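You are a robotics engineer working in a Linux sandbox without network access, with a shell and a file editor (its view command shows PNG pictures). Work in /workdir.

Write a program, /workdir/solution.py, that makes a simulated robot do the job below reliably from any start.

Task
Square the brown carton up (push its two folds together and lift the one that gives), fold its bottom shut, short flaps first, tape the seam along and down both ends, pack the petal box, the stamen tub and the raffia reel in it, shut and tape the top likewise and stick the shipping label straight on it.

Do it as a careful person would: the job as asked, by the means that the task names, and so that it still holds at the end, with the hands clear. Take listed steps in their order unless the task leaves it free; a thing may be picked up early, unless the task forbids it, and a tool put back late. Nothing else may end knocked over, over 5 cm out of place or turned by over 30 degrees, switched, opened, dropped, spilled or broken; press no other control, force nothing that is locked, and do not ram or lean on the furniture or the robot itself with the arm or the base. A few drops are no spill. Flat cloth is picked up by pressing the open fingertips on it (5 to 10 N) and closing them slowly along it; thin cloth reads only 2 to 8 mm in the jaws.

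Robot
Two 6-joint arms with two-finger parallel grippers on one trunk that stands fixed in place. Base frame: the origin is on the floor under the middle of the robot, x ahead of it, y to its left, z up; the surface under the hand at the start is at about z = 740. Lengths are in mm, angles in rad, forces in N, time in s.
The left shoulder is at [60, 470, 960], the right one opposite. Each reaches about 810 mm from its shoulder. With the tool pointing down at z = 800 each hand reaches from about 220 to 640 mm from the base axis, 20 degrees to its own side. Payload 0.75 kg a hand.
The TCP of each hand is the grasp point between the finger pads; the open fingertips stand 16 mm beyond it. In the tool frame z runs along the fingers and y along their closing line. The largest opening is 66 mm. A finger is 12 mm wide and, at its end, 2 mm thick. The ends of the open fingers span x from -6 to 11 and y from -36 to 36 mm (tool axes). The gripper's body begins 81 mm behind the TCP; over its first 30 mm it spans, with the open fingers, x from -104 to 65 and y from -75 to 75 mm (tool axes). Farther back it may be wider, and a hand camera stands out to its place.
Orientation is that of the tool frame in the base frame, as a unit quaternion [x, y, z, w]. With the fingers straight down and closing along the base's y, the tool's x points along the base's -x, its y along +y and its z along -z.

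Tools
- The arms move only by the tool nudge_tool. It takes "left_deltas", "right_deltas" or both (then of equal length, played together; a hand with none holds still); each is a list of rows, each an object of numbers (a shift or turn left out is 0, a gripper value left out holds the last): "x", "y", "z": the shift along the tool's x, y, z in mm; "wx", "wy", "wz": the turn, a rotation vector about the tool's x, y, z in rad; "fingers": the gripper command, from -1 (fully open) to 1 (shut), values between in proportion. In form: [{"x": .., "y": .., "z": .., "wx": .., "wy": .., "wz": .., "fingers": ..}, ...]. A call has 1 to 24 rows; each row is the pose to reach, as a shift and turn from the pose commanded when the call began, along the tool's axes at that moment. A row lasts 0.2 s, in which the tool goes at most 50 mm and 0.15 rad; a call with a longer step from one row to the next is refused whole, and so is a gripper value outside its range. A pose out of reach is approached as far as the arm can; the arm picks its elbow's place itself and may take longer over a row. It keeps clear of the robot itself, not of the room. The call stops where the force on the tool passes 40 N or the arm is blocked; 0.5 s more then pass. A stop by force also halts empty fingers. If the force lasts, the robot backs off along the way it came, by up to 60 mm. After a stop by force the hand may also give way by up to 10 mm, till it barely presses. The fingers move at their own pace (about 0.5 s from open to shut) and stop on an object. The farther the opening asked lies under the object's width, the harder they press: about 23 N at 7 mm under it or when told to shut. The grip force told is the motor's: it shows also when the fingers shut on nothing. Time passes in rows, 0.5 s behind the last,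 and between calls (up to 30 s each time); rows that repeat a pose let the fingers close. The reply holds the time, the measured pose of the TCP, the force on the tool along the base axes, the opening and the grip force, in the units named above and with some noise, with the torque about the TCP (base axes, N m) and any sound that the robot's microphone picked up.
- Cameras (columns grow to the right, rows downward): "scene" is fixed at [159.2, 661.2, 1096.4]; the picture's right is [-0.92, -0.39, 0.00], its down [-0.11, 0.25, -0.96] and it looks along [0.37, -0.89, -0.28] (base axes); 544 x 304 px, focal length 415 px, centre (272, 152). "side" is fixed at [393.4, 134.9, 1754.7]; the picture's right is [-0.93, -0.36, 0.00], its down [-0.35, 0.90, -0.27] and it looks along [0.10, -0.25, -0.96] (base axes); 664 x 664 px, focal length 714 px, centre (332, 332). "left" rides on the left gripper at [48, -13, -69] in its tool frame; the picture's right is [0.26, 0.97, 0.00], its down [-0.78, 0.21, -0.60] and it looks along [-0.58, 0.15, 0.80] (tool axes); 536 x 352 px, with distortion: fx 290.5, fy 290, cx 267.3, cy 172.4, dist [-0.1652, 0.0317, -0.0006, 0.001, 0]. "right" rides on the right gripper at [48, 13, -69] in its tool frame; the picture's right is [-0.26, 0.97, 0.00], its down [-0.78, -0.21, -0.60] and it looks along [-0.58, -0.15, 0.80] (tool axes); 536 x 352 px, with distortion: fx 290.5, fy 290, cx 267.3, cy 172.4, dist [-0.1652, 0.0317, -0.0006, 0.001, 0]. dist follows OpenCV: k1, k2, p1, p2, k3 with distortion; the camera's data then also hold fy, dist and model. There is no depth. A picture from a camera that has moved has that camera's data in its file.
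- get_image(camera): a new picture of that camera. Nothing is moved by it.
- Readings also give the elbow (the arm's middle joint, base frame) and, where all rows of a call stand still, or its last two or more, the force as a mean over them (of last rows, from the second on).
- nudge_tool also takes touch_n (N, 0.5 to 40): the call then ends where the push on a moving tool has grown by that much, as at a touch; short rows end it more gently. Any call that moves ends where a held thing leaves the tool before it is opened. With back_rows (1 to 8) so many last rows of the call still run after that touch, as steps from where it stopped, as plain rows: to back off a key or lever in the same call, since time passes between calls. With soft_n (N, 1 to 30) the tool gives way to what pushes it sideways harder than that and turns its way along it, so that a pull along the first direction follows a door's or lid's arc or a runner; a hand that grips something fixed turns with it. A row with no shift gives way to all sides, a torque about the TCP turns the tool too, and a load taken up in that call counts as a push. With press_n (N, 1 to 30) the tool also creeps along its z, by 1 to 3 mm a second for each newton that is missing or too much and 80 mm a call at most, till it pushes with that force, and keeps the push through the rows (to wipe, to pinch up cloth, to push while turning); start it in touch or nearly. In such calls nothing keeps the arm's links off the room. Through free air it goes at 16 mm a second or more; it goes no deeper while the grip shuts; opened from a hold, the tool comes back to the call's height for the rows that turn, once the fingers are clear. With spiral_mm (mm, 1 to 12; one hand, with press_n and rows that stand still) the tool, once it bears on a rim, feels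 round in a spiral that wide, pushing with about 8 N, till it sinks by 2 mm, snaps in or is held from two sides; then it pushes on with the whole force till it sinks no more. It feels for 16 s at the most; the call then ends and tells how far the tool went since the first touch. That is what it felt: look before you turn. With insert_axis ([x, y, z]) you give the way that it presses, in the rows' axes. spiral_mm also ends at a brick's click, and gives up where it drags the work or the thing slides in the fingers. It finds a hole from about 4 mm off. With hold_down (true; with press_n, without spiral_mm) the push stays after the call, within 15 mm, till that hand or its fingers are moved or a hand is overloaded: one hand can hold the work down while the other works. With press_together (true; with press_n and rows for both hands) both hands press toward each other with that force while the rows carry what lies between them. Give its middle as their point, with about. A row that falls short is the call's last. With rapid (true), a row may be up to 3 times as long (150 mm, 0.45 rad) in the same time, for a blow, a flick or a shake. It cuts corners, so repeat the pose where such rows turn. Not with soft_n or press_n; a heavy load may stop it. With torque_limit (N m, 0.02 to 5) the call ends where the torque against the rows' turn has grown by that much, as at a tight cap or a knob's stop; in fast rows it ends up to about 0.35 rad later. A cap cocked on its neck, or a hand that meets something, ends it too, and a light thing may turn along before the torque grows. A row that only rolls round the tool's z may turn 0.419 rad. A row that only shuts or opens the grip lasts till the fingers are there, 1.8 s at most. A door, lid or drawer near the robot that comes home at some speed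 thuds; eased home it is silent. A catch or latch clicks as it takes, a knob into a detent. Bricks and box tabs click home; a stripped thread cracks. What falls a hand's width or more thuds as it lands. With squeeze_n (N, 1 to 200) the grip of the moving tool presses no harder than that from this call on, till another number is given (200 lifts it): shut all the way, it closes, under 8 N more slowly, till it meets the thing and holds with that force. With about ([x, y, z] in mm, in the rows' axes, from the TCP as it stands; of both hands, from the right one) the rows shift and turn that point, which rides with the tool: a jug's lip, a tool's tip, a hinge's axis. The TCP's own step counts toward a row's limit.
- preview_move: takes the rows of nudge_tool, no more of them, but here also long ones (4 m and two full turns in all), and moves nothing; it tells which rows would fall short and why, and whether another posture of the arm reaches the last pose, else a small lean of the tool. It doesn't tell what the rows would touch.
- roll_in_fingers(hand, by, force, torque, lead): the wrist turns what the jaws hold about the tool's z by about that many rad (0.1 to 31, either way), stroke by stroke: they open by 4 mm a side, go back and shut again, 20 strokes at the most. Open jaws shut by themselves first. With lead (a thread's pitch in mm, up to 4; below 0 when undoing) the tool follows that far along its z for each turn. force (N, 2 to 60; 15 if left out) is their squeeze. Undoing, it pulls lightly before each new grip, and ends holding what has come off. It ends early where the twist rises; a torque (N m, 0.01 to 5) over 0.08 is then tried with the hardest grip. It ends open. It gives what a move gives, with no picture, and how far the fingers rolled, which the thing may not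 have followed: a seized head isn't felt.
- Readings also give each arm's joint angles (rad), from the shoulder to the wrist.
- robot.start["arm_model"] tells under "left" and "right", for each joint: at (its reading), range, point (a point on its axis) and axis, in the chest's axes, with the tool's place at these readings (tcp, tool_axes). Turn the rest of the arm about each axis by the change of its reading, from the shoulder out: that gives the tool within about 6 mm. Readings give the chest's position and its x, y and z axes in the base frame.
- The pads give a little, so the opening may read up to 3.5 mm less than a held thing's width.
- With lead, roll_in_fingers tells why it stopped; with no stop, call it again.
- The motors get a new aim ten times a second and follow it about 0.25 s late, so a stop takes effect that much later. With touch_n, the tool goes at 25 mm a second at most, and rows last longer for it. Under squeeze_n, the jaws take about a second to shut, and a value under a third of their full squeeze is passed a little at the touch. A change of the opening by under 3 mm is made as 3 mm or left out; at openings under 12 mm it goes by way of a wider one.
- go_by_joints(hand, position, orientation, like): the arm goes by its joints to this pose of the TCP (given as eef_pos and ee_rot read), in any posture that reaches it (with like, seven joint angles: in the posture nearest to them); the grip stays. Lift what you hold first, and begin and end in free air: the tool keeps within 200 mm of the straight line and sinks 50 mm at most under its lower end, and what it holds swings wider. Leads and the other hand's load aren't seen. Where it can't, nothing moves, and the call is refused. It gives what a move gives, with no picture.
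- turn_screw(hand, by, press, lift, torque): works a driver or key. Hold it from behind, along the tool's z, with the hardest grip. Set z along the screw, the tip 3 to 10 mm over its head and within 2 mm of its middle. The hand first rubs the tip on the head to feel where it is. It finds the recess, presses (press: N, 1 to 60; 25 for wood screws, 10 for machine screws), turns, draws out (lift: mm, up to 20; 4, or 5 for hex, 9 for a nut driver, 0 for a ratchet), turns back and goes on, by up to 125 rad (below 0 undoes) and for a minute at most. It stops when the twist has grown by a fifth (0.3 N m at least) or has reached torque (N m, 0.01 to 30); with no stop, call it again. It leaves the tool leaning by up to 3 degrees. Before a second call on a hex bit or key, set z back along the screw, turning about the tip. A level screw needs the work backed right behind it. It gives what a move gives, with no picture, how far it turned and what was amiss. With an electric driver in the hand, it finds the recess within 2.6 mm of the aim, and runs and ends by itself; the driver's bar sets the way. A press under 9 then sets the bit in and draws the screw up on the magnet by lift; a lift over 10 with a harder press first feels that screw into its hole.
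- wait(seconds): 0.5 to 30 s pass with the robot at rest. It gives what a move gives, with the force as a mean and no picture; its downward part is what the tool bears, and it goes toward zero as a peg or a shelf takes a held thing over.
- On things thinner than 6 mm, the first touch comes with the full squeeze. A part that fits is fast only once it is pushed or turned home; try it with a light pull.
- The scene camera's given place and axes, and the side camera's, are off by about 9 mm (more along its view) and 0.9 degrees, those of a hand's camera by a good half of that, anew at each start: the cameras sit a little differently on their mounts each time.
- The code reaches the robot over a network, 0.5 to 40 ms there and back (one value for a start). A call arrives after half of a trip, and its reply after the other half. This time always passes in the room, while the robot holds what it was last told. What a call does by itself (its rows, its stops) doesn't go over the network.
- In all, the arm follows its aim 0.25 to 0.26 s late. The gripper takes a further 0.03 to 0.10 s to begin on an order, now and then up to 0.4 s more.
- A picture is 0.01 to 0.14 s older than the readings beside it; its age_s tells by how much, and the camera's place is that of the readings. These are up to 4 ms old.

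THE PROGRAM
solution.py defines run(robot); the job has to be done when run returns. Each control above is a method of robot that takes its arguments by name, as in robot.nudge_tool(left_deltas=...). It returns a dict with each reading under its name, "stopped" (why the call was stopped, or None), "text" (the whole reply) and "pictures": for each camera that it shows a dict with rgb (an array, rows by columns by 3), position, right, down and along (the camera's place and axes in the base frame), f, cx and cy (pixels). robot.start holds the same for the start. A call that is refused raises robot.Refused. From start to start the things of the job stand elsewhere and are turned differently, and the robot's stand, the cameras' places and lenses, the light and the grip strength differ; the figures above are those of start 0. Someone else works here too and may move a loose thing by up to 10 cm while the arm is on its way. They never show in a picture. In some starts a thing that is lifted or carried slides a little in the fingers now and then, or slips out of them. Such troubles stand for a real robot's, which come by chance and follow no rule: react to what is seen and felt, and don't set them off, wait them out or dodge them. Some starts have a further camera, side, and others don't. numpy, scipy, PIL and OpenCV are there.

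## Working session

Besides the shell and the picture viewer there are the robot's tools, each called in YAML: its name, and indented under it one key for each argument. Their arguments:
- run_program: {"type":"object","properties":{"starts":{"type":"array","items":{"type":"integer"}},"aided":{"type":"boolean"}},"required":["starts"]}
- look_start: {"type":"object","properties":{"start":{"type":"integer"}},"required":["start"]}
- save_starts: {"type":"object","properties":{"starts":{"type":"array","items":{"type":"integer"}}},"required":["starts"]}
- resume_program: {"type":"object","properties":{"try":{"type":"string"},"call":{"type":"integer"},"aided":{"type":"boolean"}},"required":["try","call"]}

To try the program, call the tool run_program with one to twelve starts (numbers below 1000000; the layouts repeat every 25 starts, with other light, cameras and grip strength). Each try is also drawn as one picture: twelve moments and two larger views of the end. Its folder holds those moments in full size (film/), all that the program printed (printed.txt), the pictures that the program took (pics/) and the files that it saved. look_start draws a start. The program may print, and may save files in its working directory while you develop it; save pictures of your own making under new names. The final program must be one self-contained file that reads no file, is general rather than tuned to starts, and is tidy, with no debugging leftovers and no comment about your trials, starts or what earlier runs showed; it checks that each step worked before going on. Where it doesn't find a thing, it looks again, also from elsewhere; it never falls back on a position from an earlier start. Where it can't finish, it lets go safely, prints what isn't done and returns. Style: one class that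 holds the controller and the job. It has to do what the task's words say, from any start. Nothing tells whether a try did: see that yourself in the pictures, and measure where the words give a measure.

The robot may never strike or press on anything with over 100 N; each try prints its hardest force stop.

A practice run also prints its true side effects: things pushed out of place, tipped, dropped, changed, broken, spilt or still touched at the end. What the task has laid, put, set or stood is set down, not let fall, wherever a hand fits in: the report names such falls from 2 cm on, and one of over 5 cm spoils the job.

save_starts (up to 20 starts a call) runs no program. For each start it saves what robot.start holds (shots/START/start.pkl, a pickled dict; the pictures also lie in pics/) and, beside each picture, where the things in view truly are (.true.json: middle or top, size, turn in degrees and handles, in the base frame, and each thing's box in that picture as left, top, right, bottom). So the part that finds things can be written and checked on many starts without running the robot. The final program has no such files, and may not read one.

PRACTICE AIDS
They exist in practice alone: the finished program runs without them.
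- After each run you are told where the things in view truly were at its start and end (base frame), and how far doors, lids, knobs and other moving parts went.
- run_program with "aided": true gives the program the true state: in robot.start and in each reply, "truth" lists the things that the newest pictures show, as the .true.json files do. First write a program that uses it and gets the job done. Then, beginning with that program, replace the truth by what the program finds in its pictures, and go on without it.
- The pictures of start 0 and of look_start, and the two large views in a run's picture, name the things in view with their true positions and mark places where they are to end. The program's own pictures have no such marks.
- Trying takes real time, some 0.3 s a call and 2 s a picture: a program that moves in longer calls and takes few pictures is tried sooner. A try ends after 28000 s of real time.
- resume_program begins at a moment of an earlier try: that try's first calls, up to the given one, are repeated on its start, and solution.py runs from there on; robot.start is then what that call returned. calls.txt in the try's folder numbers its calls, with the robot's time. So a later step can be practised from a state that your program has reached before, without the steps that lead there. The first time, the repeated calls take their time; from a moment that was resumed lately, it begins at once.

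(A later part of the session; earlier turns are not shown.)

```bash
cd /workdir; cat dev/job/g_flip.py dev/job/h_pack.py dev/job/i_label.py dev/job/j_job.py
```

```text
    # ------------------------------------------------------------ turning the carton over

    def clamp(self, x, height, roll, tilt, gap):
        """Both hands' open fingertips on the long walls, rolled about the line between them."""
        half = SIDE + CARD / 2 + gap + 6 * cos(tilt)
        return {hand: self.on_box(*by_tip(vec(x, -MIRROR[hand] * half, TABLE + height - self.rim), ry(roll) @ tool(90 * MIRROR[hand], tilt)), jaws(50))
                for hand in HANDS}

    def quarter_turn(self, start, lifted, end):
        """Lifts the carton between the pads' ends, which grip only while level, rolls it a quarter and sets it down."""
        self.settle(1.5, **self.clamp(*start, 90, 90, 7))
        self.move(**self.clamp(*start, 90, 90, 0), step=4)
        for hand in HANDS:
            self.bear(hand, vec(0, 15 * MIRROR[hand], 0))
        self.move(**self.clamp(*start, 90, 90, -1))
        self.both([self.clamp(*lifted, roll, 90, -1) for roll in (90, 60, 30, 0)] + [self.clamp(end[0], end[1] + 15, 0, 84, -1)], step=12, turn=6)
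        self.probe()
        self.move(**self.clamp(*end, 0, 84, -1), step=4)
        self.probe()
        self.push = {hand: np.zeros(3) for hand in HANDS}
        self.move(**self.clamp(*end, 0, 84, 12), step=8)
        self.anchor(*HANDS)

    def turn_over(self):
        """Turns the carton onto its end wall and from there onto its bottom, midway between the goods and the gun."""
        self.place_box(self.flip_place, 4)
        for hand, pose in self.clamp(0, 290, 90, 90, 50).items():
            self.travel(hand, *pose[:2], vec(0, 0, 1, 2, 1, -1))
        self.move(**self.clamp(0, 160, 90, 90, 25))
        self.quarter_turn((0, 145), (-10, 215), (-35, 123))
        self.both([self.clamp(-20, 160, 0, 90, 16), self.clamp(0, 160, 90, 90, 16)])
        self.quarter_turn((0, 156), (-20, 200), (-32, 78))
        self.both([self.clamp(-32, 130, 0, 70, 30), self.clamp(-32, 270, 0, 50, 60)], step=20)
        self.anchor(*HANDS)
        self.rim = TABLE + 2 * HINGE[0] + CARD / 2
        self.box[3:] = 90, 0, 0, 0, 0

    # ------------------------------------------------------------ packing

    def slot_way(self, name, tilt):
        """The right hand's way down to a thing's place in the carton, with the gripper's body midway between the flaps."""
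        along, across, azimuth, _ = SLOTS[name]
        p, R, _ = self.on_box(vec(along, across, TABLE + 2 * CARD + self.forms[name].grip - self.rim), tool(azimuth, tilt))
        return [(p + rise * UP, R) for rise in (CLEAR_HEIGHT - p[2], 190, 25, 0)]

    def stow(self, name):
        """The right hand sets a thing into the carton."""
        grip = self.pick('right', name, SLOTS[name][3])
        if grip is None:
            return
        high, before, _ = self.grip_way('right', name, self.things[name], *grip)
        self.move(right=[(before[0] + 25 * UP, before[1]), high], step=25)
        way = self.slot_way(name, grip[1])
        if self.holds('right'):
            self.travel('right', *way[0])
            self.settle(1.5, right=way[1])
        if not self.holds('right'):
            raise RuntimeError(f'the {name} slipped out of the fingers')
        self.move(right=way[2], step=15)
        self.probe()
        self.loose.remove(name)
        self.set_down('right', *way[3])
        self.probe()
        self.move(right=way[2::-1], step=20)
        self.anchor('right')

    def plan_packing(self, names):
        """The next of some goods, and the left hand's plan to bring it if the right one can't get at any; else None."""
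        def worth(name, at):
            return self.best_grip('right', name, at, SLOTS[name][3])[0]

        direct = max((worth(name, self.things[name]), name) for name in names)
        if direct[0] > 0.55:
            return direct[1], None
        near = self.box[:2] + (0, 190)
        good, name, *plan = max((plan[0], name, *plan[1:]) for name in names
                                for plan in [self.plan_shift(name, near, lambda at: worth(name, at) if at[1] < 170 else 0)])
        if max(good, direct[0]) <= 0:
            return None
        return (name, plan) if good > direct[0] + 0.15 or direct[0] <= 0 else (direct[1], None)

    def make_room(self):
        """Draws the carton away from goods that stand too close to it."""
        place = vec(self.box[0], max(self.box[1] - 75, self.things['tape gun'][1] + 200))
        if self.box[1] - place[1] < 25:
            raise RuntimeError('the goods are out of reach')
        self.park('left')
        self.carry_box(place, 4)
        self.back_off('right', 70, jaws(30), 100)

    def pack_next(self):
        """Packs one of the goods, or prepares for that; one that has toppled could roll in the carton, so it goes last."""
        self.find_goods()
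        steady = [name for name in self.loose if self.forms[name] is THINGS[name]]
        name, plan = (steady and self.plan_packing(steady)) or self.plan_packing(self.loose) or (None, None)
        if plan:
            self.shift(name, *plan)
        elif name:
            self.park('left')
            self.find_box('right')
            self.stow(name)
        else:
            self.make_room()

    def pack(self):
        for _ in range(14):
            self.persist(self.pack_next)
            if not self.loose:
                return
        raise RuntimeError('the goods could not be packed')

    # ------------------------------------------------------------ labelling

    @staticmethod
    def label_grip(end, yaw, pitch, slant, roll):
        """The left hand's pose with the label's free end, at a place, between fingers that point down by `pitch`."""
        R = tool(yaw + slant, 90 - pitch, roll)
        return by_tip(end + (19 - 7 * abs(sin(slant))) * rz(yaw)[:, 0], R)

    def label_ways(self, *grip):
        """The left hand's ways to the label and out of the feeder with it, and down onto the carton."""
        x, y, yaw = self.things['label']

        def at_feeder(back, rise):
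            return self.label_grip(vec(x, y, TABLE + 74 + rise) - (57 + back) * rz(yaw)[:, 0], yaw, 15, *grip)

        def on_carton(back, rise):
            return self.label_grip(self.on_box(LABEL_PLACE + (-57 - back, 0, rise), DOWN)[0], self.box[2], 22, *grip)

        return ([at_feeder(*station) for station in ((45, 150), (45, 0), (0, 0), (25, 6), (45, 22), (55, 150))],
                [on_carton(*station) for station in ((-20, 115), (-20, 72), (-20, 56), (-12, 42), (-5, 28), (-1, 15), (0, 6), (26, 9), (45, 30), (60, 120))])

    def best_label_grip(self):
        """The fingers' slant and roll on the label that leave the arm most reach and room."""
        def worth(grip):
            take, lay = self.label_ways(*grip)
            room = self.room(np.concatenate([self.arm_balls('left', *pose) for pose in take[1:5]])[4:], np.array([*self.carton_prisms(), *PLATFORM]))
            return min(self.ease('left', take + lay, USUAL) / 0.25, room / 20, 1) - abs(grip[0]) / 200

        return max(itertools.product((0, -15, 15, -30), (90, -90)), key=worth)

    def dab(self, x, y):
        """The right hand's shut fingertips press on a spot of the label and stay there."""
        def at(rise):
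            return self.on_box(*by_tip(LABEL_PLACE + (x, y, rise), tool(120, 20)), SHUT)

        self.push['right'] = np.zeros(3)
        p, R = self.aim['right']
        if p[2] > self.rim + 80:
            self.travel('right', *at(110)[:2])
        else:
            self.move(right=(p + 22 * UP, R))
        self.settle(3, right=at(18))
        self.bear('right', -8 * UP)
        self.move(right=at(1), step=6)

    def label(self):
        """The left hand lays the label on a long flap, along the seam, and the right one presses it down."""
        self.park('right')
        self.find('left', 'label')
        grip = self.best_label_grip()
        log(' label grip', grip)
        take, lay = self.label_ways(*grip)
        self.travel('left', *take[0])
        self.move(left=(*take[1], jaws(34)))
        self.settle(1.5, left=take[1])
        for short in (0, 3, 6):
            self.set_grip('left', jaws(34))
            self.move(left=(take[2][0] + short * unit(take[1][0] - take[2][0]), take[2][1]), step=10)
            self.set_grip('left', SHUT)
            if not self.holds('left', 2):
                break
        self.move(left=take[3:], step=12)
        self.move(left=lay[0], step=25)
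        self.settle(1, left=lay[1])
        self.move(left=lay[2:7], step=6)
        self.dab(30, 0)
        self.set_grip('left', jaws(8))
        self.move(left=lay[7:9], step=6)
        self.move(left=lay[9])
        self.anchor('left')
        self.park('left')
        for x, y in ((0, 0), (-38, 0), (-42, 24), (0, 24), (42, 24), (42, -24), (0, -24), (-42, -24)):
            self.dab(x, y)
        self.back_off('right', 0, None, 130)
        self.park('right')
        self.check_label()

    def check_label(self):
        """Makes sure that the label lies on the carton's top, in line with its edges."""
        middle, solids = self.on_box(LABEL_PLACE, DOWN)[0], THINGS['label'].solids - 75 * UP
        views = [self.look_from('left', middle + place, middle) for place in (vec(-90, 90, 240), vec(-20, 170, 220))]
        self.park('left')
        at = self.measure(views, 'white', lambda at: middle[2] * UP + vec(*at[:2], 0) + solids @ rz(at[2]).T,
                          np.r_[middle[:2], self.box[2]], (15, 15, 8))
        log(' label', None if at is None else at - np.r_[middle[:2], self.box[2]])
        if at is None or abs(at[2] - self.box[2]) > 8:
            raise RuntimeError('the label does not lie straight on the carton')

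    # ------------------------------------------------------------ the job

    def steps(self):
        """The job's steps, each with its parts."""
        def again(step, look=None):
            return functools.partial(self.persist, step, look)

        return [('find the things', [again(self.calibrate), again(self.survey), again(self.clear_goods, self.find_goods)]),
                ('square the carton up', [again(self.square, self.find_tube)]),
                ('fold its bottom shut', [again(self.stand_up, self.find_fallen_tube), again(self.stiffen), again(self.fold_shut)]),
                ('tape its bottom', [self.tape]),
                ('pack the goods', [self.turn_over, self.pack]),
                ('fold its top shut', [again(self.fold_shut)]),
                ('tape its top', [self.tape]),
                ('stick the label on', [again(self.label)])]

    def do_job(self):
        steps = self.steps()
        try:
            while steps:
                for part in steps[0][1]:
                    part()
                steps.pop(0)
        except RuntimeError as why:
            self.let_go(*HANDS)
            print(f'Stopped because {why}. Not done: {", ".join(name for name, _ in steps)}.')
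```

run_program:
  starts: [300,301,302,303,304,305,306,307,311,318,319,323]
  aided: true

```text
start 300: the program ran to its end; ended at 1523 s after 1384 calls; force stops 0; side effects: none; picture: runs/133_start300/film.png
truly, at the start (base frame, mm): brown carton middle [514.0, -193.0, 742.0], turned -102.0 degrees; petal box middle [454.0, 122.0, 760.0], turned -87.0 degrees; brown carton inside top [471.0, -183.0, 828.0], turned -102.0 degrees; stamen tub middle [498.0, 229.0, 769.0], turned -86.0 degrees; raffia reel middle [535.0, 112.0, 765.0], turned -92.0 degrees; shipping label middle [615.0, 104.0, 815.0], turned -88.0 degrees; brown carton back bottom flap middle [387.0, -339.0, 752.0], turned to 0.0 degrees (shut 90.0, open 0.0); brown carton front bottom flap middle [422.0, -173.0, 742.0], turned to 0.0 degrees (shut 90.0, open 0.0); brown carton left bottom flap middle [434.0, -140.0, 749.0], turned to 0.0 degrees (shut 90.0, open 0.0); brown carton back wall middle [478.0, -359.0, 752.0], turned to 178.0 degrees (shut 90.0, open 0.0); brown carton left wall middle [522.0, -159.0, 749.0], turned to 2.0 degrees (shut 90.0, open 0.0); brown carton back top flap middle [570.0, -379.0, 752.0], turned to 0.0 degrees (shut 90.0, open 0.0); brown carton front top flap middle [606.0, -213.0, 742.0], turned to 0.0 degrees (shut 90.0, open 0.0); brown carton left top flap middle [610.0, -178.0, 749.0], turned to 0.0 degrees (shut 90.0, open 0.0); label feeder middle [641.0, 105.0, 777.0], turned -88.0 degrees
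truly, at the end (base frame, mm): brown carton middle [494.0, -51.0, 792.0], turned -22.0 degrees; shipping label middle [459.0, -87.0, 845.0], turned -111.0 degrees
truly, parts that move: brown carton back bottom flap turns from 90 (shut) to 0 (open) degrees: 0 at the start, -8.8 to 90.3 on the way, 90 at the end; brown carton front bottom flap turns from 90 (shut) to 0 (open) degrees: 0 at the start, -4.1 to 90.3 on the way, 90 at the end; brown carton left bottom flap turns from 90 (shut) to 0 (open) degrees: 0 at the start, 0 to 98.6 on the way, 89.7 at the end; brown carton back wall turns from 90 (shut) to 0 (open) degrees: 178 at the start, 45 to 178 on the way, 88.2 at the end; brown carton left wall turns from 90 (shut) to 0 (open) degrees: 2 at the start, 2 to 135 on the way, 91.8 at the end; brown carton back top flap turns from 90 (shut) to 0 (open) degrees: 0 at the start, -4.1 to 90.3 on the way, 90.1 at the end; brown carton front top flap turns from 90 (shut) to 0 (open) degrees: 0 at the start, -4.4 to 90.3 on the way, 90.3 at the end; brown carton left top flap turns from 90 (shut) to 0 (open) degrees: 0 at the start, 0 to 98.8 on the way, 90 at the end
Trying again because a short flap does not go down.
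Trying again because a short flap does not go down.

start 301: the program ran to its end; ended at 1295 s after 1173 calls; force stops 0; side effects: none; picture: runs/133_start301/film.png
truly, at the start (base frame, mm): brown carton middle [392.0, -128.0, 742.0], turned -73.0 degrees; petal box middle [318.0, 168.0, 760.0], turned 165.0 degrees; brown carton inside top [349.0, -141.0, 828.0], turned -73.0 degrees; stamen tub middle [459.0, 186.0, 769.0], turned -103.0 degrees; raffia reel middle [439.0, 83.0, 765.0], turned -80.0 degrees; shipping label middle [582.0, 106.0, 815.0], turned -65.0 degrees; brown carton left bottom flap middle [295.0, -121.0, 749.0], turned to 0.0 degrees (shut 90.0, open 0.0); brown carton front bottom flap middle [302.0, -155.0, 742.0], turned to 0.0 degrees (shut 90.0, open 0.0); brown carton left wall middle [381.0, -94.0, 749.0], turned to 2.0 degrees (shut 90.0, open 0.0); brown carton left top flap middle [467.0, -68.0, 749.0], turned to 0.0 degrees (shut 90.0, open 0.0); label feeder middle [605.0, 117.0, 777.0], turned -65.0 degrees; brown carton back bottom flap middle [352.0, -318.0, 752.0], turned to 0.0 degrees (shut 90.0, open 0.0); brown carton back wall middle [442.0, -290.0, 752.0], turned to 178.0 degrees (shut 90.0, open 0.0); brown carton front top flap middle [481.0, -100.0, 742.0], turned to 0.0 degrees (shut 90.0, open 0.0); brown carton back top flap middle [531.0, -263.0, 752.0], turned to 0.0 degrees (shut 90.0, open 0.0)
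truly, at the end (base frame, mm): brown carton middle [446.0, -58.0, 792.0], turned -19.0 degrees; shipping label middle [413.0, -95.0, 845.0], turned -111.0 degrees
truly, parts that move: brown carton left bottom flap turns from 90 (shut) to 0 (open) degrees: 0 at the start, 0 to 97.1 on the way, 89.7 at the end; brown carton front bottom flap turns from 90 (shut) to 0 (open) degrees: 0 at the start, -3.4 to 90.3 on the way, 90 at the end; brown carton left wall turns from 90 (shut) to 0 (open) degrees: 2 at the start, 2 to 135 on the way, 89.6 at the end; brown carton left top flap turns from 90 (shut) to 0 (open) degrees: 0 at the start, -0.1 to 96.9 on the way, 90 at the end; brown carton back bottom flap turns from 90 (shut) to 0 (open) degrees: 0 at the start, -13.8 to 90.3 on the way, 90 at the end; brown carton back wall turns from 90 (shut) to 0 (open) degrees: 178 at the start, 45 to 178 on the way, 90.4 at the end; brown carton front top flap turns from 90 (shut) to 0 (open) degrees: 0 at the start, -4.4 to 90.3 on the way, 90.3 at the end; brown carton back top flap turns from 90 (shut) to 0 (open) degrees: 0 at the start, -3.7 to 90.3 on the way, 90.1 at the end

start 302: the program ran to its end; ended at 1522 s after 1338 calls; force stops 0; side effects: none; picture: runs/133_start302/film.png
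truly, at the start (base frame, mm): brown carton middle [435.0, -215.0, 742.0], turned -90.0 degrees; petal box middle [303.0, 22.0, 760.0], turned 111.0 degrees; brown carton inside top [390.0, -215.0, 828.0], turned -90.0 degrees; stamen tub middle [425.0, 115.0, 769.0], turned -90.0 degrees; raffia reel middle [425.0, 15.0, 765.0], turned -90.0 degrees; shipping label middle [549.0, 55.0, 815.0], turned -90.0 degrees; brown carton left bottom flap middle [345.0, -180.0, 749.0], turned to 0.0 degrees (shut 90.0, open 0.0); brown carton front bottom flap middle [341.0, -215.0, 742.0], turned to 0.0 degrees (shut 90.0, open 0.0); brown carton left wall middle [435.0, -180.0, 749.0], turned to 2.0 degrees (shut 90.0, open 0.0); brown carton back bottom flap middle [341.0, -385.0, 752.0], turned to 0.0 degrees (shut 90.0, open 0.0); brown carton back wall middle [435.0, -385.0, 752.0], turned to 178.0 degrees (shut 90.0, open 0.0); brown carton left top flap middle [525.0, -180.0, 749.0], turned to 0.0 degrees (shut 90.0, open 0.0); brown carton front top flap middle [529.0, -215.0, 742.0], turned to 0.0 degrees (shut 90.0, open 0.0); brown carton right bottom flap middle [345.0, -420.0, 745.0], turned to -0.0 degrees (shut 90.0, open 0.0); brown carton right wall middle [435.0, -420.0, 745.0], turned to 2.0 degrees (shut 90.0, open 0.0); brown carton back top flap middle [529.0, -385.0, 752.0], turned to 0.0 degrees (shut 90.0, open 0.0)
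truly, at the end (base frame, mm): brown carton middle [450.0, -47.0, 792.0], turned -21.0 degrees; shipping label middle [418.0, -83.0, 845.0], turned -110.0 degrees; red tape gun middle [454.0, -622.0, 769.0], turned 0.0 degrees
truly, parts that move: brown carton left bottom flap turns from 90 (shut) to 0 (open) degrees: 0 at the start, 0 to 102.5 on the way, 89.7 at the end; brown carton front bottom flap turns from 90 (shut) to 0 (open) degrees: 0 at the start, -3.6 to 90.3 on the way, 90 at the end; brown carton left wall turns from 90 (shut) to 0 (open) degrees: 2 at the start, 2 to 135 on the way, 90.5 at the end; brown carton back bottom flap turns from 90 (shut) to 0 (open) degrees: 0 at the start, -6.8 to 90.3 on the way, 90 at the end; brown carton back wall turns from 90 (shut) to 0 (open) degrees: 178 at the start, 45 to 178 on the way, 89.5 at the end; brown carton left top flap turns from 90 (shut) to 0 (open) degrees: 0 at the start, -0.2 to 100.4 on the way, 90 at the end; brown carton front top flap turns from 90 (shut) to 0 (open) degrees: 0 at the start, -5.1 to 90.3 on the way, 90.3 at the end; brown carton right bottom flap turns from 90 (shut) to 0 (open) degrees: -0 at the start, -0 to 111.1 on the way, 89.7 at the end
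Trying again because an arm was stopped on its way.

start 303: the program ran to its end; ended at 1474 s after 1346 calls; force stops 0; side effects: none; picture: runs/133_start303/film.png
truly, at the start (base frame, mm): petal box middle [419.0, 85.0, 760.0], turned -38.0 degrees; brown carton inside top [490.0, -165.0, 828.0], turned -90.0 degrees; stamen tub middle [525.0, 165.0, 769.0], turned -90.0 degrees; raffia reel middle [525.0, 65.0, 765.0], turned -90.0 degrees; shipping label middle [649.0, 105.0, 815.0], turned -90.0 degrees; brown carton left bottom flap middle [445.0, -130.0, 749.0], turned to 0.0 degrees (shut 90.0, open 0.0); brown carton front bottom flap middle [441.0, -165.0, 742.0], turned to 0.0 degrees (shut 90.0, open 0.0); brown carton left wall middle [535.0, -130.0, 749.0], turned to 2.0 degrees (shut 90.0, open 0.0); brown carton back bottom flap middle [441.0, -335.0, 752.0], turned to 0.0 degrees (shut 90.0, open 0.0); brown carton right bottom flap middle [445.0, -370.0, 745.0], turned to -0.0 degrees (shut 90.0, open 0.0); brown carton back wall middle [535.0, -335.0, 752.0], turned to 178.0 degrees (shut 90.0, open 0.0); brown carton right wall middle [535.0, -370.0, 745.0], turned to 2.0 degrees (shut 90.0, open 0.0); brown carton left top flap middle [625.0, -130.0, 749.0], turned to 0.0 degrees (shut 90.0, open 0.0); brown carton front top flap middle [629.0, -165.0, 742.0], turned to 0.0 degrees (shut 90.0, open 0.0); brown carton back top flap middle [629.0, -335.0, 752.0], turned to 0.0 degrees (shut 90.0, open 0.0); brown carton right top flap middle [625.0, -370.0, 745.0], turned to -0.0 degrees (shut 90.0, open 0.0)
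truly, at the end (base frame, mm): brown carton middle [489.0, -50.0, 792.0], turned -20.0 degrees; shipping label middle [458.0, -87.0, 845.0], turned -110.0 degrees; red tape gun middle [557.0, -575.0, 769.0], turned 0.0 degrees
truly, parts that move: brown carton left bottom flap turns from 90 (shut) to 0 (open) degrees: 0 at the start, 0 to 101.1 on the way, 89.7 at the end; brown carton front bottom flap turns from 90 (shut) to 0 (open) degrees: 0 at the start, -3.2 to 90.3 on the way, 90 at the end; brown carton left wall turns from 90 (shut) to 0 (open) degrees: 2 at the start, 2 to 135 on the way, 89.5 at the end; brown carton back bottom flap turns from 90 (shut) to 0 (open) degrees: 0 at the start, -8 to 90.3 on the way, 90 at the end; brown carton right bottom flap turns from 90 (shut) to 0 (open) degrees: -0 at the start, -0 to 107.9 on the way, 89.7 at the end; brown carton back wall turns from 90 (shut) to 0 (open) degrees: 178 at the start, 45 to 178 on the way, 90.5 at the end; brown carton right wall turns from 90 (shut) to 0 (open) degrees: 2 at the start, 2 to 135 on the way, 89.5 at the end; brown carton left top flap turns from 90 (shut) to 0 (open) degrees: 0 at the start, 0 to 100.6 on the way, 90 at the end

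start 304: the program ran to its end; ended at 1440 s after 1267 calls; force stops 0; side effects: none; picture: runs/133_start304/film.png
truly, at the start (base frame, mm): brown carton middle [481.0, -191.0, 742.0], turned -87.0 degrees; petal box middle [329.0, 209.0, 760.0], turned -116.0 degrees; brown carton inside top [436.0, -193.0, 828.0], turned -87.0 degrees; stamen tub middle [429.0, 209.0, 769.0], turned -80.0 degrees; raffia reel middle [428.0, 103.0, 765.0], turned -81.0 degrees; shipping label middle [535.0, 132.0, 815.0], turned -56.0 degrees; brown carton back bottom flap middle [395.0, -365.0, 752.0], turned to 0.0 degrees (shut 90.0, open 0.0); brown carton back wall middle [489.0, -361.0, 752.0], turned to 178.0 degrees (shut 90.0, open 0.0); brown carton front bottom flap middle [387.0, -195.0, 742.0], turned to 0.0 degrees (shut 90.0, open 0.0); brown carton right bottom flap middle [401.0, -400.0, 745.0], turned to -0.0 degrees (shut 90.0, open 0.0); brown carton left bottom flap middle [389.0, -160.0, 749.0], turned to 0.0 degrees (shut 90.0, open 0.0); brown carton left wall middle [479.0, -156.0, 749.0], turned to 2.0 degrees (shut 90.0, open 0.0); brown carton back top flap middle [583.0, -356.0, 752.0], turned to 0.0 degrees (shut 90.0, open 0.0); brown carton front top flap middle [575.0, -186.0, 742.0], turned to 0.0 degrees (shut 90.0, open 0.0); brown carton left top flap middle [569.0, -151.0, 749.0], turned to 0.0 degrees (shut 90.0, open 0.0); label feeder middle [557.0, 146.0, 777.0], turned -56.0 degrees
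truly, at the end (base frame, mm): brown carton middle [455.0, -55.0, 792.0], turned -20.0 degrees; shipping label middle [418.0, -93.0, 845.0], turned -112.0 degrees; red tape gun middle [465.0, -571.0, 769.0], turned -22.0 degrees
truly, parts that move: brown carton back bottom flap turns from 90 (shut) to 0 (open) degrees: 0 at the start, -8.2 to 90.3 on the way, 90 at the end; brown carton back wall turns from 90 (shut) to 0 (open) degrees: 178 at the start, 45 to 178 on the way, 89.3 at the end; brown carton front bottom flap turns from 90 (shut) to 0 (open) degrees: 0 at the start, -2.6 to 90.3 on the way, 90 at the end; brown carton right bottom flap turns from 90 (shut) to 0 (open) degrees: -0 at the start, -0 to 107.6 on the way, 89.7 at the end; brown carton left bottom flap turns from 90 (shut) to 0 (open) degrees: 0 at the start, 0 to 98.2 on the way, 89.7 at the end; brown carton left wall turns from 90 (shut) to 0 (open) degrees: 2 at the start, 2 to 135 on the way, 90.7 at the end; brown carton back top flap turns from 90 (shut) to 0 (open) degrees: 0 at the start, -3.6 to 90.3 on the way, 90.1 at the end; brown carton front top flap turns from 90 (shut) to 0 (open) degrees: 0 at the start, -3.4 to 90.3 on the way, 90.3 at the end

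start 305: the program ran to its end; ended at 1466 s after 1314 calls; force stops 0; side effects: none; picture: runs/133_start305/film.png
truly, at the start (base frame, mm): brown carton middle [434.0, -282.0, 742.0], turned -63.0 degrees; petal box middle [373.0, 84.0, 760.0], turned -75.0 degrees; brown carton inside top [395.0, -302.0, 828.0], turned -63.0 degrees; stamen tub middle [506.0, 104.0, 769.0], turned -87.0 degrees; raffia reel middle [495.0, 5.0, 765.0], turned -96.0 degrees; shipping label middle [590.0, 54.0, 815.0], turned -89.0 degrees; brown carton left bottom flap middle [338.0, -291.0, 749.0], turned to 0.0 degrees (shut 90.0, open 0.0); brown carton front bottom flap middle [351.0, -324.0, 742.0], turned to 0.0 degrees (shut 90.0, open 0.0); brown carton left wall middle [419.0, -250.0, 749.0], turned to 2.0 degrees (shut 90.0, open 0.0); brown carton back bottom flap middle [427.0, -476.0, 752.0], turned to 0.0 degrees (shut 90.0, open 0.0); brown carton back wall middle [511.0, -434.0, 752.0], turned to 178.0 degrees (shut 90.0, open 0.0); brown carton left top flap middle [499.0, -210.0, 749.0], turned to 0.0 degrees (shut 90.0, open 0.0); brown carton front top flap middle [518.0, -240.0, 742.0], turned to 0.0 degrees (shut 90.0, open 0.0); brown carton back top flap middle [595.0, -391.0, 752.0], turned to 0.0 degrees (shut 90.0, open 0.0); red tape gun middle [516.0, -620.0, 769.0], turned -14.0 degrees
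truly, at the end (base frame, mm): brown carton middle [455.0, -52.0, 792.0], turned -20.0 degrees; shipping label middle [422.0, -87.0, 845.0], turned -111.0 degrees; red tape gun middle [508.0, -623.0, 769.0], turned -13.0 degrees
truly, parts that move: brown carton left bottom flap turns from 90 (shut) to 0 (open) degrees: 0 at the start, 0 to 96.6 on the way, 89.7 at the end; brown carton front bottom flap turns from 90 (shut) to 0 (open) degrees: 0 at the start, -3.3 to 90.3 on the way, 90 at the end; brown carton left wall turns from 90 (shut) to 0 (open) degrees: 2 at the start, 2 to 135 on the way, 89.7 at the end; brown carton back bottom flap turns from 90 (shut) to 0 (open) degrees: 0 at the start, -22 to 90.3 on the way, 90 at the end; brown carton back wall turns from 90 (shut) to 0 (open) degrees: 178 at the start, 45 to 178 on the way, 90.3 at the end; brown carton left top flap turns from 90 (shut) to 0 (open) degrees: 0 at the start, 0 to 100 on the way, 90 at the end; brown carton front top flap turns from 90 (shut) to 0 (open) degrees: 0 at the start, -3.9 to 90.3 on the way, 90.3 at the end; brown carton back top flap turns from 90 (shut) to 0 (open) degrees: 0 at the start, -3.8 to 90.3 on the way, 90.1 at the end
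Trying again because a place is out of the right arm's reach.

start 306: the program ran to its end; ended at 1547 s after 1400 calls; force stops 1, the hardest at 40 N; side effects: none; picture: runs/133_start306/film.png
truly, at the start (base frame, mm): brown carton middle [499.0, -200.0, 742.0], turned -75.0 degrees; petal box middle [378.0, 9.0, 760.0], turned -88.0 degrees; brown carton inside top [456.0, -211.0, 828.0], turned -75.0 degrees; stamen tub middle [474.0, 130.0, 769.0], turned -70.0 degrees; raffia reel middle [483.0, 28.0, 765.0], turned -87.0 degrees; shipping label middle [562.0, 56.0, 815.0], turned -89.0 degrees; brown carton left bottom flap middle [403.0, -189.0, 749.0], turned to 0.0 degrees (shut 90.0, open 0.0); brown carton front bottom flap middle [408.0, -224.0, 742.0], turned to 0.0 degrees (shut 90.0, open 0.0); brown carton left wall middle [490.0, -166.0, 749.0], turned to 2.0 degrees (shut 90.0, open 0.0); brown carton back bottom flap middle [452.0, -388.0, 752.0], turned to 0.0 degrees (shut 90.0, open 0.0); brown carton back wall middle [543.0, -364.0, 752.0], turned to 178.0 degrees (shut 90.0, open 0.0); brown carton left top flap middle [576.0, -142.0, 749.0], turned to 0.0 degrees (shut 90.0, open 0.0); brown carton front top flap middle [589.0, -175.0, 742.0], turned to 0.0 degrees (shut 90.0, open 0.0); label feeder middle [588.0, 56.0, 777.0], turned -89.0 degrees; brown carton back top flap middle [633.0, -339.0, 752.0], turned to 0.0 degrees (shut 90.0, open 0.0); red tape gun middle [490.0, -573.0, 769.0], turned -4.0 degrees
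truly, at the end (base frame, mm): brown carton middle [455.0, -53.0, 792.0], turned -20.0 degrees; shipping label middle [423.0, -84.0, 845.0], turned -110.0 degrees; red tape gun middle [488.0, -577.0, 769.0], turned -3.0 degrees
truly, parts that move: brown carton left bottom flap turns from 90 (shut) to 0 (open) degrees: 0 at the start, 0 to 100.4 on the way, 89.7 at the end; brown carton front bottom flap turns from 90 (shut) to 0 (open) degrees: 0 at the start, -3.8 to 90.3 on the way, 90 at the end; brown carton left wall turns from 90 (shut) to 0 (open) degrees: 2 at the start, 2 to 135 on the way, 89.6 at the end; brown carton back bottom flap turns from 90 (shut) to 0 (open) degrees: 0 at the start, -13.5 to 90.3 on the way, 90 at the end; brown carton back wall turns from 90 (shut) to 0 (open) degrees: 178 at the start, 45 to 178 on the way, 90.4 at the end; brown carton left top flap turns from 90 (shut) to 0 (open) degrees: 0 at the start, 0 to 99.2 on the way, 90 at the end; brown carton front top flap turns from 90 (shut) to 0 (open) degrees: 0 at the start, -3.9 to 90.3 on the way, 90.3 at the end; brown carton back top flap turns from 90 (shut) to 0 (open) degrees: 0 at the start, -3.9 to 90.3 on the way, 90.1 at the end
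Trying again because an arm was stopped on its way.

start 307: the program ran to its end; ended at 1400 s after 1251 calls; force stops 0; side effects: none; picture: runs/133_start307/film.png
truly, at the start (base frame, mm): brown carton middle [458.0, -187.0, 742.0], turned -89.0 degrees; petal box middle [320.0, 163.0, 760.0], turned -93.0 degrees; brown carton inside top [413.0, -187.0, 828.0], turned -89.0 degrees; stamen tub middle [453.0, 169.0, 769.0], turned -104.0 degrees; raffia reel middle [391.0, 57.0, 765.0], turned -75.0 degrees; shipping label middle [567.0, 79.0, 815.0], turned -70.0 degrees; brown carton front bottom flap middle [364.0, -188.0, 742.0], turned to 0.0 degrees (shut 90.0, open 0.0); brown carton left bottom flap middle [368.0, -153.0, 749.0], turned to 0.0 degrees (shut 90.0, open 0.0); brown carton back bottom flap middle [366.0, -358.0, 752.0], turned to 0.0 degrees (shut 90.0, open 0.0); brown carton left wall middle [458.0, -152.0, 749.0], turned to 2.0 degrees (shut 90.0, open 0.0); brown carton back wall middle [460.0, -357.0, 752.0], turned to 178.0 degrees (shut 90.0, open 0.0); brown carton right bottom flap middle [370.0, -393.0, 745.0], turned to -0.0 degrees (shut 90.0, open 0.0); brown carton right wall middle [460.0, -392.0, 745.0], turned to 2.0 degrees (shut 90.0, open 0.0); brown carton left top flap middle [548.0, -151.0, 749.0], turned to 0.0 degrees (shut 90.0, open 0.0); brown carton front top flap middle [552.0, -186.0, 742.0], turned to 0.0 degrees (shut 90.0, open 0.0); label feeder middle [592.0, 88.0, 777.0], turned -70.0 degrees
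truly, at the end (base frame, mm): brown carton middle [449.0, -57.0, 792.0], turned -21.0 degrees; shipping label middle [417.0, -93.0, 845.0], turned -112.0 degrees; red tape gun middle [467.0, -549.0, 769.0], turned -6.0 degrees
truly, parts that move: brown carton front bottom flap turns from 90 (shut) to 0 (open) degrees: 0 at the start, -2.8 to 90.3 on the way, 90 at the end; brown carton left bottom flap turns from 90 (shut) to 0 (open) degrees: 0 at the start, 0 to 101.2 on the way, 89.7 at the end; brown carton back bottom flap turns from 90 (shut) to 0 (open) degrees: 0 at the start, -8.4 to 90.3 on the way, 90 at the end; brown carton left wall turns from 90 (shut) to 0 (open) degrees: 2 at the start, 2 to 135 on the way, 88.7 at the end; brown carton back wall turns from 90 (shut) to 0 (open) degrees: 178 at the start, 45 to 178 on the way, 91.3 at the end; brown carton right bottom flap turns from 90 (shut) to 0 (open) degrees: -0 at the start, -0 to 97.9 on the way, 89.7 at the end; brown carton right wall turns from 90 (shut) to 0 (open) degrees: 2 at the start, 2 to 135 on the way, 88.7 at the end; brown carton left top flap turns from 90 (shut) to 0 (open) degrees: 0 at the start, 0 to 98.9 on the way, 90 at the end

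start 311: the program ran to its end; ended at 1404 s after 1241 calls; force stops 0; side effects: none; picture: runs/133_start311/film.png
truly, at the start (base frame, mm): brown carton middle [516.0, -50.0, 742.0], turned -86.0 degrees; petal box middle [415.0, 263.0, 760.0], turned 159.0 degrees; brown carton inside top [472.0, -53.0, 828.0], turned -86.0 degrees; stamen tub middle [525.0, 265.0, 769.0], turned -90.0 degrees; raffia reel middle [496.0, 138.0, 765.0], turned -93.0 degrees; shipping label middle [622.0, 204.0, 815.0], turned -103.0 degrees; brown carton front bottom flap middle [423.0, -56.0, 742.0], turned to 0.0 degrees (shut 90.0, open 0.0); brown carton left bottom flap middle [424.0, -21.0, 749.0], turned to 0.0 degrees (shut 90.0, open 0.0); brown carton back bottom flap middle [435.0, -226.0, 752.0], turned to 0.0 degrees (shut 90.0, open 0.0); brown carton left wall middle [514.0, -15.0, 749.0], turned to 2.0 degrees (shut 90.0, open 0.0); brown carton back wall middle [528.0, -219.0, 752.0], turned to 178.0 degrees (shut 90.0, open 0.0); brown carton left top flap middle [604.0, -8.0, 749.0], turned to 0.0 degrees (shut 90.0, open 0.0); brown carton front top flap middle [610.0, -43.0, 742.0], turned to 0.0 degrees (shut 90.0, open 0.0); brown carton back top flap middle [622.0, -213.0, 752.0], turned to 0.0 degrees (shut 90.0, open 0.0); label feeder middle [647.0, 199.0, 777.0], turned -103.0 degrees
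truly, at the end (base frame, mm): brown carton middle [490.0, -56.0, 792.0], turned -21.0 degrees; shipping label middle [459.0, -89.0, 846.0], turned -110.0 degrees
truly, parts that move: brown carton front bottom flap turns from 90 (shut) to 0 (open) degrees: 0 at the start, -3.1 to 90.3 on the way, 90 at the end; brown carton left bottom flap turns from 90 (shut) to 0 (open) degrees: 0 at the start, 0 to 100.9 on the way, 89.7 at the end; brown carton back bottom flap turns from 90 (shut) to 0 (open) degrees: 0 at the start, -8.1 to 90.3 on the way, 90 at the end; brown carton left wall turns from 90 (shut) to 0 (open) degrees: 2 at the start, 2 to 135 on the way, 90.8 at the end; brown carton back wall turns from 90 (shut) to 0 (open) degrees: 178 at the start, 45 to 178 on the way, 89.2 at the end; brown carton left top flap turns from 90 (shut) to 0 (open) degrees: 0 at the start, 0 to 96.3 on the way, 90 at the end; brown carton front top flap turns from 90 (shut) to 0 (open) degrees: 0 at the start, -4 to 90.3 on the way, 90.3 at the end; brown carton back top flap turns from 90 (shut) to 0 (open) degrees: 0 at the start, -3.9 to 90.3 on the way, 90.1 at the end

start 318: the program ran to its end; ended at 1366 s after 1251 calls; force stops 0; side effects: none; picture: runs/133_start318/film.png
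truly, at the start (base frame, mm): brown carton middle [388.0, -218.0, 742.0], turned -90.0 degrees; petal box middle [321.0, 102.0, 760.0], turned -147.0 degrees; brown carton inside top [344.0, -218.0, 828.0], turned -90.0 degrees; stamen tub middle [401.0, 213.0, 769.0], turned -102.0 degrees; raffia reel middle [427.0, 90.0, 765.0], turned -92.0 degrees; shipping label middle [503.0, 118.0, 815.0], turned -88.0 degrees; brown carton left wall middle [388.0, -183.0, 749.0], turned to 2.0 degrees (shut 90.0, open 0.0); brown carton back wall middle [387.0, -388.0, 752.0], turned to 178.0 degrees (shut 90.0, open 0.0); brown carton front top flap middle [482.0, -219.0, 742.0], turned to 0.0 degrees (shut 90.0, open 0.0); brown carton left top flap middle [478.0, -184.0, 749.0], turned to 0.0 degrees (shut 90.0, open 0.0); brown carton back top flap middle [481.0, -389.0, 752.0], turned to 0.0 degrees (shut 90.0, open 0.0); brown carton front bottom flap middle [294.0, -218.0, 742.0], turned to 0.0 degrees (shut 90.0, open 0.0); brown carton left bottom flap middle [298.0, -182.0, 749.0], turned to 0.0 degrees (shut 90.0, open 0.0); brown carton back bottom flap middle [293.0, -387.0, 752.0], turned to 0.0 degrees (shut 90.0, open 0.0); label feeder middle [528.0, 119.0, 777.0], turned -88.0 degrees; carton leaflet middle [751.0, -230.0, 873.0], turned -90.0 degrees
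truly, at the end (base frame, mm): brown carton middle [451.0, -51.0, 792.0], turned -21.0 degrees; shipping label middle [420.0, -86.0, 845.0], turned -113.0 degrees; red tape gun middle [493.0, -573.0, 769.0], turned -16.0 degrees
truly, parts that move: brown carton left wall turns from 90 (shut) to 0 (open) degrees: 2 at the start, 2 to 135 on the way, 90.1 at the end; brown carton back wall turns from 90 (shut) to 0 (open) degrees: 178 at the start, 45 to 178 on the way, 89.9 at the end; brown carton front top flap turns from 90 (shut) to 0 (open) degrees: 0 at the start, -4.1 to 90.3 on the way, 90.3 at the end; brown carton left top flap turns from 90 (shut) to 0 (open) degrees: 0 at the start, 0 to 99.5 on the way, 90 at the end; brown carton back top flap turns from 90 (shut) to 0 (open) degrees: 0 at the start, -4.2 to 90.3 on the way, 90.1 at the end; brown carton front bottom flap turns from 90 (shut) to 0 (open) degrees: 0 at the start, -3.6 to 90.3 on the way, 90 at the end; brown carton left bottom flap turns from 90 (shut) to 0 (open) degrees: 0 at the start, 0 to 97.5 on the way, 89.7 at the end; brown carton back bottom flap turns from 90 (shut) to 0 (open) degrees: 0 at the start, -8.3 to 90.3 on the way, 90 at the end

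start 319: the program ran to its end; ended at 1394 s after 1248 calls; force stops 1, the hardest at 40 N; side effects: none; picture: runs/133_start319/film.png
truly, at the start (base frame, mm): brown carton middle [385.0, -165.0, 742.0], turned -90.0 degrees; petal box middle [304.0, 60.0, 760.0], turned 82.0 degrees; brown carton inside top [340.0, -165.0, 828.0], turned -90.0 degrees; stamen tub middle [375.0, 165.0, 769.0], turned -90.0 degrees; raffia reel middle [375.0, 65.0, 765.0], turned -90.0 degrees; shipping label middle [499.0, 105.0, 815.0], turned -90.0 degrees; brown carton left wall middle [385.0, -130.0, 749.0], turned to 2.0 degrees (shut 90.0, open 0.0); brown carton back wall middle [385.0, -335.0, 752.0], turned to 178.0 degrees (shut 90.0, open 0.0); brown carton front top flap middle [479.0, -165.0, 742.0], turned to 0.0 degrees (shut 90.0, open 0.0); brown carton left top flap middle [475.0, -130.0, 749.0], turned to 0.0 degrees (shut 90.0, open 0.0); brown carton front bottom flap middle [291.0, -165.0, 742.0], turned to 0.0 degrees (shut 90.0, open 0.0); brown carton left bottom flap middle [295.0, -130.0, 749.0], turned to 0.0 degrees (shut 90.0, open 0.0); brown carton back top flap middle [479.0, -335.0, 752.0], turned to 0.0 degrees (shut 90.0, open 0.0); brown carton back bottom flap middle [291.0, -335.0, 752.0], turned to 0.0 degrees (shut 90.0, open 0.0); label feeder middle [525.0, 105.0, 777.0], turned -90.0 degrees; carton leaflet middle [720.0, -225.0, 873.0], turned -90.0 degrees
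truly, at the end (base frame, mm): brown carton middle [446.0, -55.0, 792.0], turned -19.0 degrees; shipping label middle [418.0, -90.0, 845.0], turned -111.0 degrees; red tape gun middle [415.0, -573.0, 769.0], turned 1.0 degrees
truly, parts that move: brown carton left wall turns from 90 (shut) to 0 (open) degrees: 2 at the start, 2 to 135 on the way, 89.7 at the end; brown carton back wall turns from 90 (shut) to 0 (open) degrees: 178 at the start, 45 to 178 on the way, 90.3 at the end; brown carton front top flap turns from 90 (shut) to 0 (open) degrees: 0 at the start, -4 to 90.3 on the way, 90.3 at the end; brown carton left top flap turns from 90 (shut) to 0 (open) degrees: 0 at the start, 0 to 96.9 on the way, 90 at the end; brown carton front bottom flap turns from 90 (shut) to 0 (open) degrees: 0 at the start, -2.9 to 90.3 on the way, 90 at the end; brown carton left bottom flap turns from 90 (shut) to 0 (open) degrees: 0 at the start, 0 to 99.3 on the way, 89.7 at the end; brown carton back top flap turns from 90 (shut) to 0 (open) degrees: 0 at the start, -4.2 to 90.3 on the way, 90.1 at the end; brown carton back bottom flap turns from 90 (shut) to 0 (open) degrees: 0 at the start, -9.5 to 90.3 on the way, 90 at the end
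Trying again because an arm was stopped on its way.

start 323: the program ran to its end; ended at 1408 s after 1243 calls; force stops 0; side effects: none; picture: runs/133_start323/film.png
truly, at the start (base frame, mm): petal box middle [375.0, 174.0, 760.0], turned -63.0 degrees; brown carton inside top [487.0, -190.0, 828.0], turned -94.0 degrees; stamen tub middle [474.0, 159.0, 769.0], turned -74.0 degrees; raffia reel middle [475.0, 39.0, 765.0], turned -101.0 degrees; shipping label middle [585.0, 87.0, 815.0], turned -60.0 degrees; brown carton left bottom flap middle [444.0, -152.0, 749.0], turned to 0.0 degrees (shut 90.0, open 0.0); brown carton front bottom flap middle [437.0, -187.0, 742.0], turned to 0.0 degrees (shut 90.0, open 0.0); brown carton back bottom flap middle [425.0, -356.0, 752.0], turned to 0.0 degrees (shut 90.0, open 0.0); brown carton left wall middle [534.0, -159.0, 749.0], turned to 2.0 degrees (shut 90.0, open 0.0); label feeder middle [607.0, 100.0, 777.0], turned -60.0 degrees; brown carton right bottom flap middle [426.0, -392.0, 745.0], turned to -0.0 degrees (shut 90.0, open 0.0); brown carton back wall middle [519.0, -363.0, 752.0], turned to 178.0 degrees (shut 90.0, open 0.0); brown carton left top flap middle [623.0, -165.0, 749.0], turned to 0.0 degrees (shut 90.0, open 0.0); brown carton front top flap middle [625.0, -200.0, 742.0], turned to 0.0 degrees (shut 90.0, open 0.0); brown carton back top flap middle [612.0, -370.0, 752.0], turned to 0.0 degrees (shut 90.0, open 0.0)
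truly, at the end (base frame, mm): brown carton middle [448.0, -53.0, 792.0], turned -21.0 degrees; shipping label middle [414.0, -87.0, 845.0], turned -113.0 degrees
truly, parts that move: brown carton left bottom flap turns from 90 (shut) to 0 (open) degrees: 0 at the start, 0 to 104.6 on the way, 89.7 at the end; brown carton front bottom flap turns from 90 (shut) to 0 (open) degrees: 0 at the start, -3.9 to 90.3 on the way, 90 at the end; brown carton back bottom flap turns from 90 (shut) to 0 (open) degrees: 0 at the start, -8.5 to 90.3 on the way, 90 at the end; brown carton left wall turns from 90 (shut) to 0 (open) degrees: 2 at the start, 2 to 135 on the way, 90.8 at the end; brown carton right bottom flap turns from 90 (shut) to 0 (open) degrees: -0 at the start, -0 to 110.1 on the way, 89.7 at the end; brown carton back wall turns from 90 (shut) to 0 (open) degrees: 178 at the start, 45 to 178 on the way, 89.2 at the end; brown carton left top flap turns from 90 (shut) to 0 (open) degrees: 0 at the start, 0 to 98.3 on the way, 90 at the end; brown carton front top flap turns from 90 (shut) to 0 (open) degrees: 0 at the start, -3.8 to 90.3 on the way, 90.3 at the end
```

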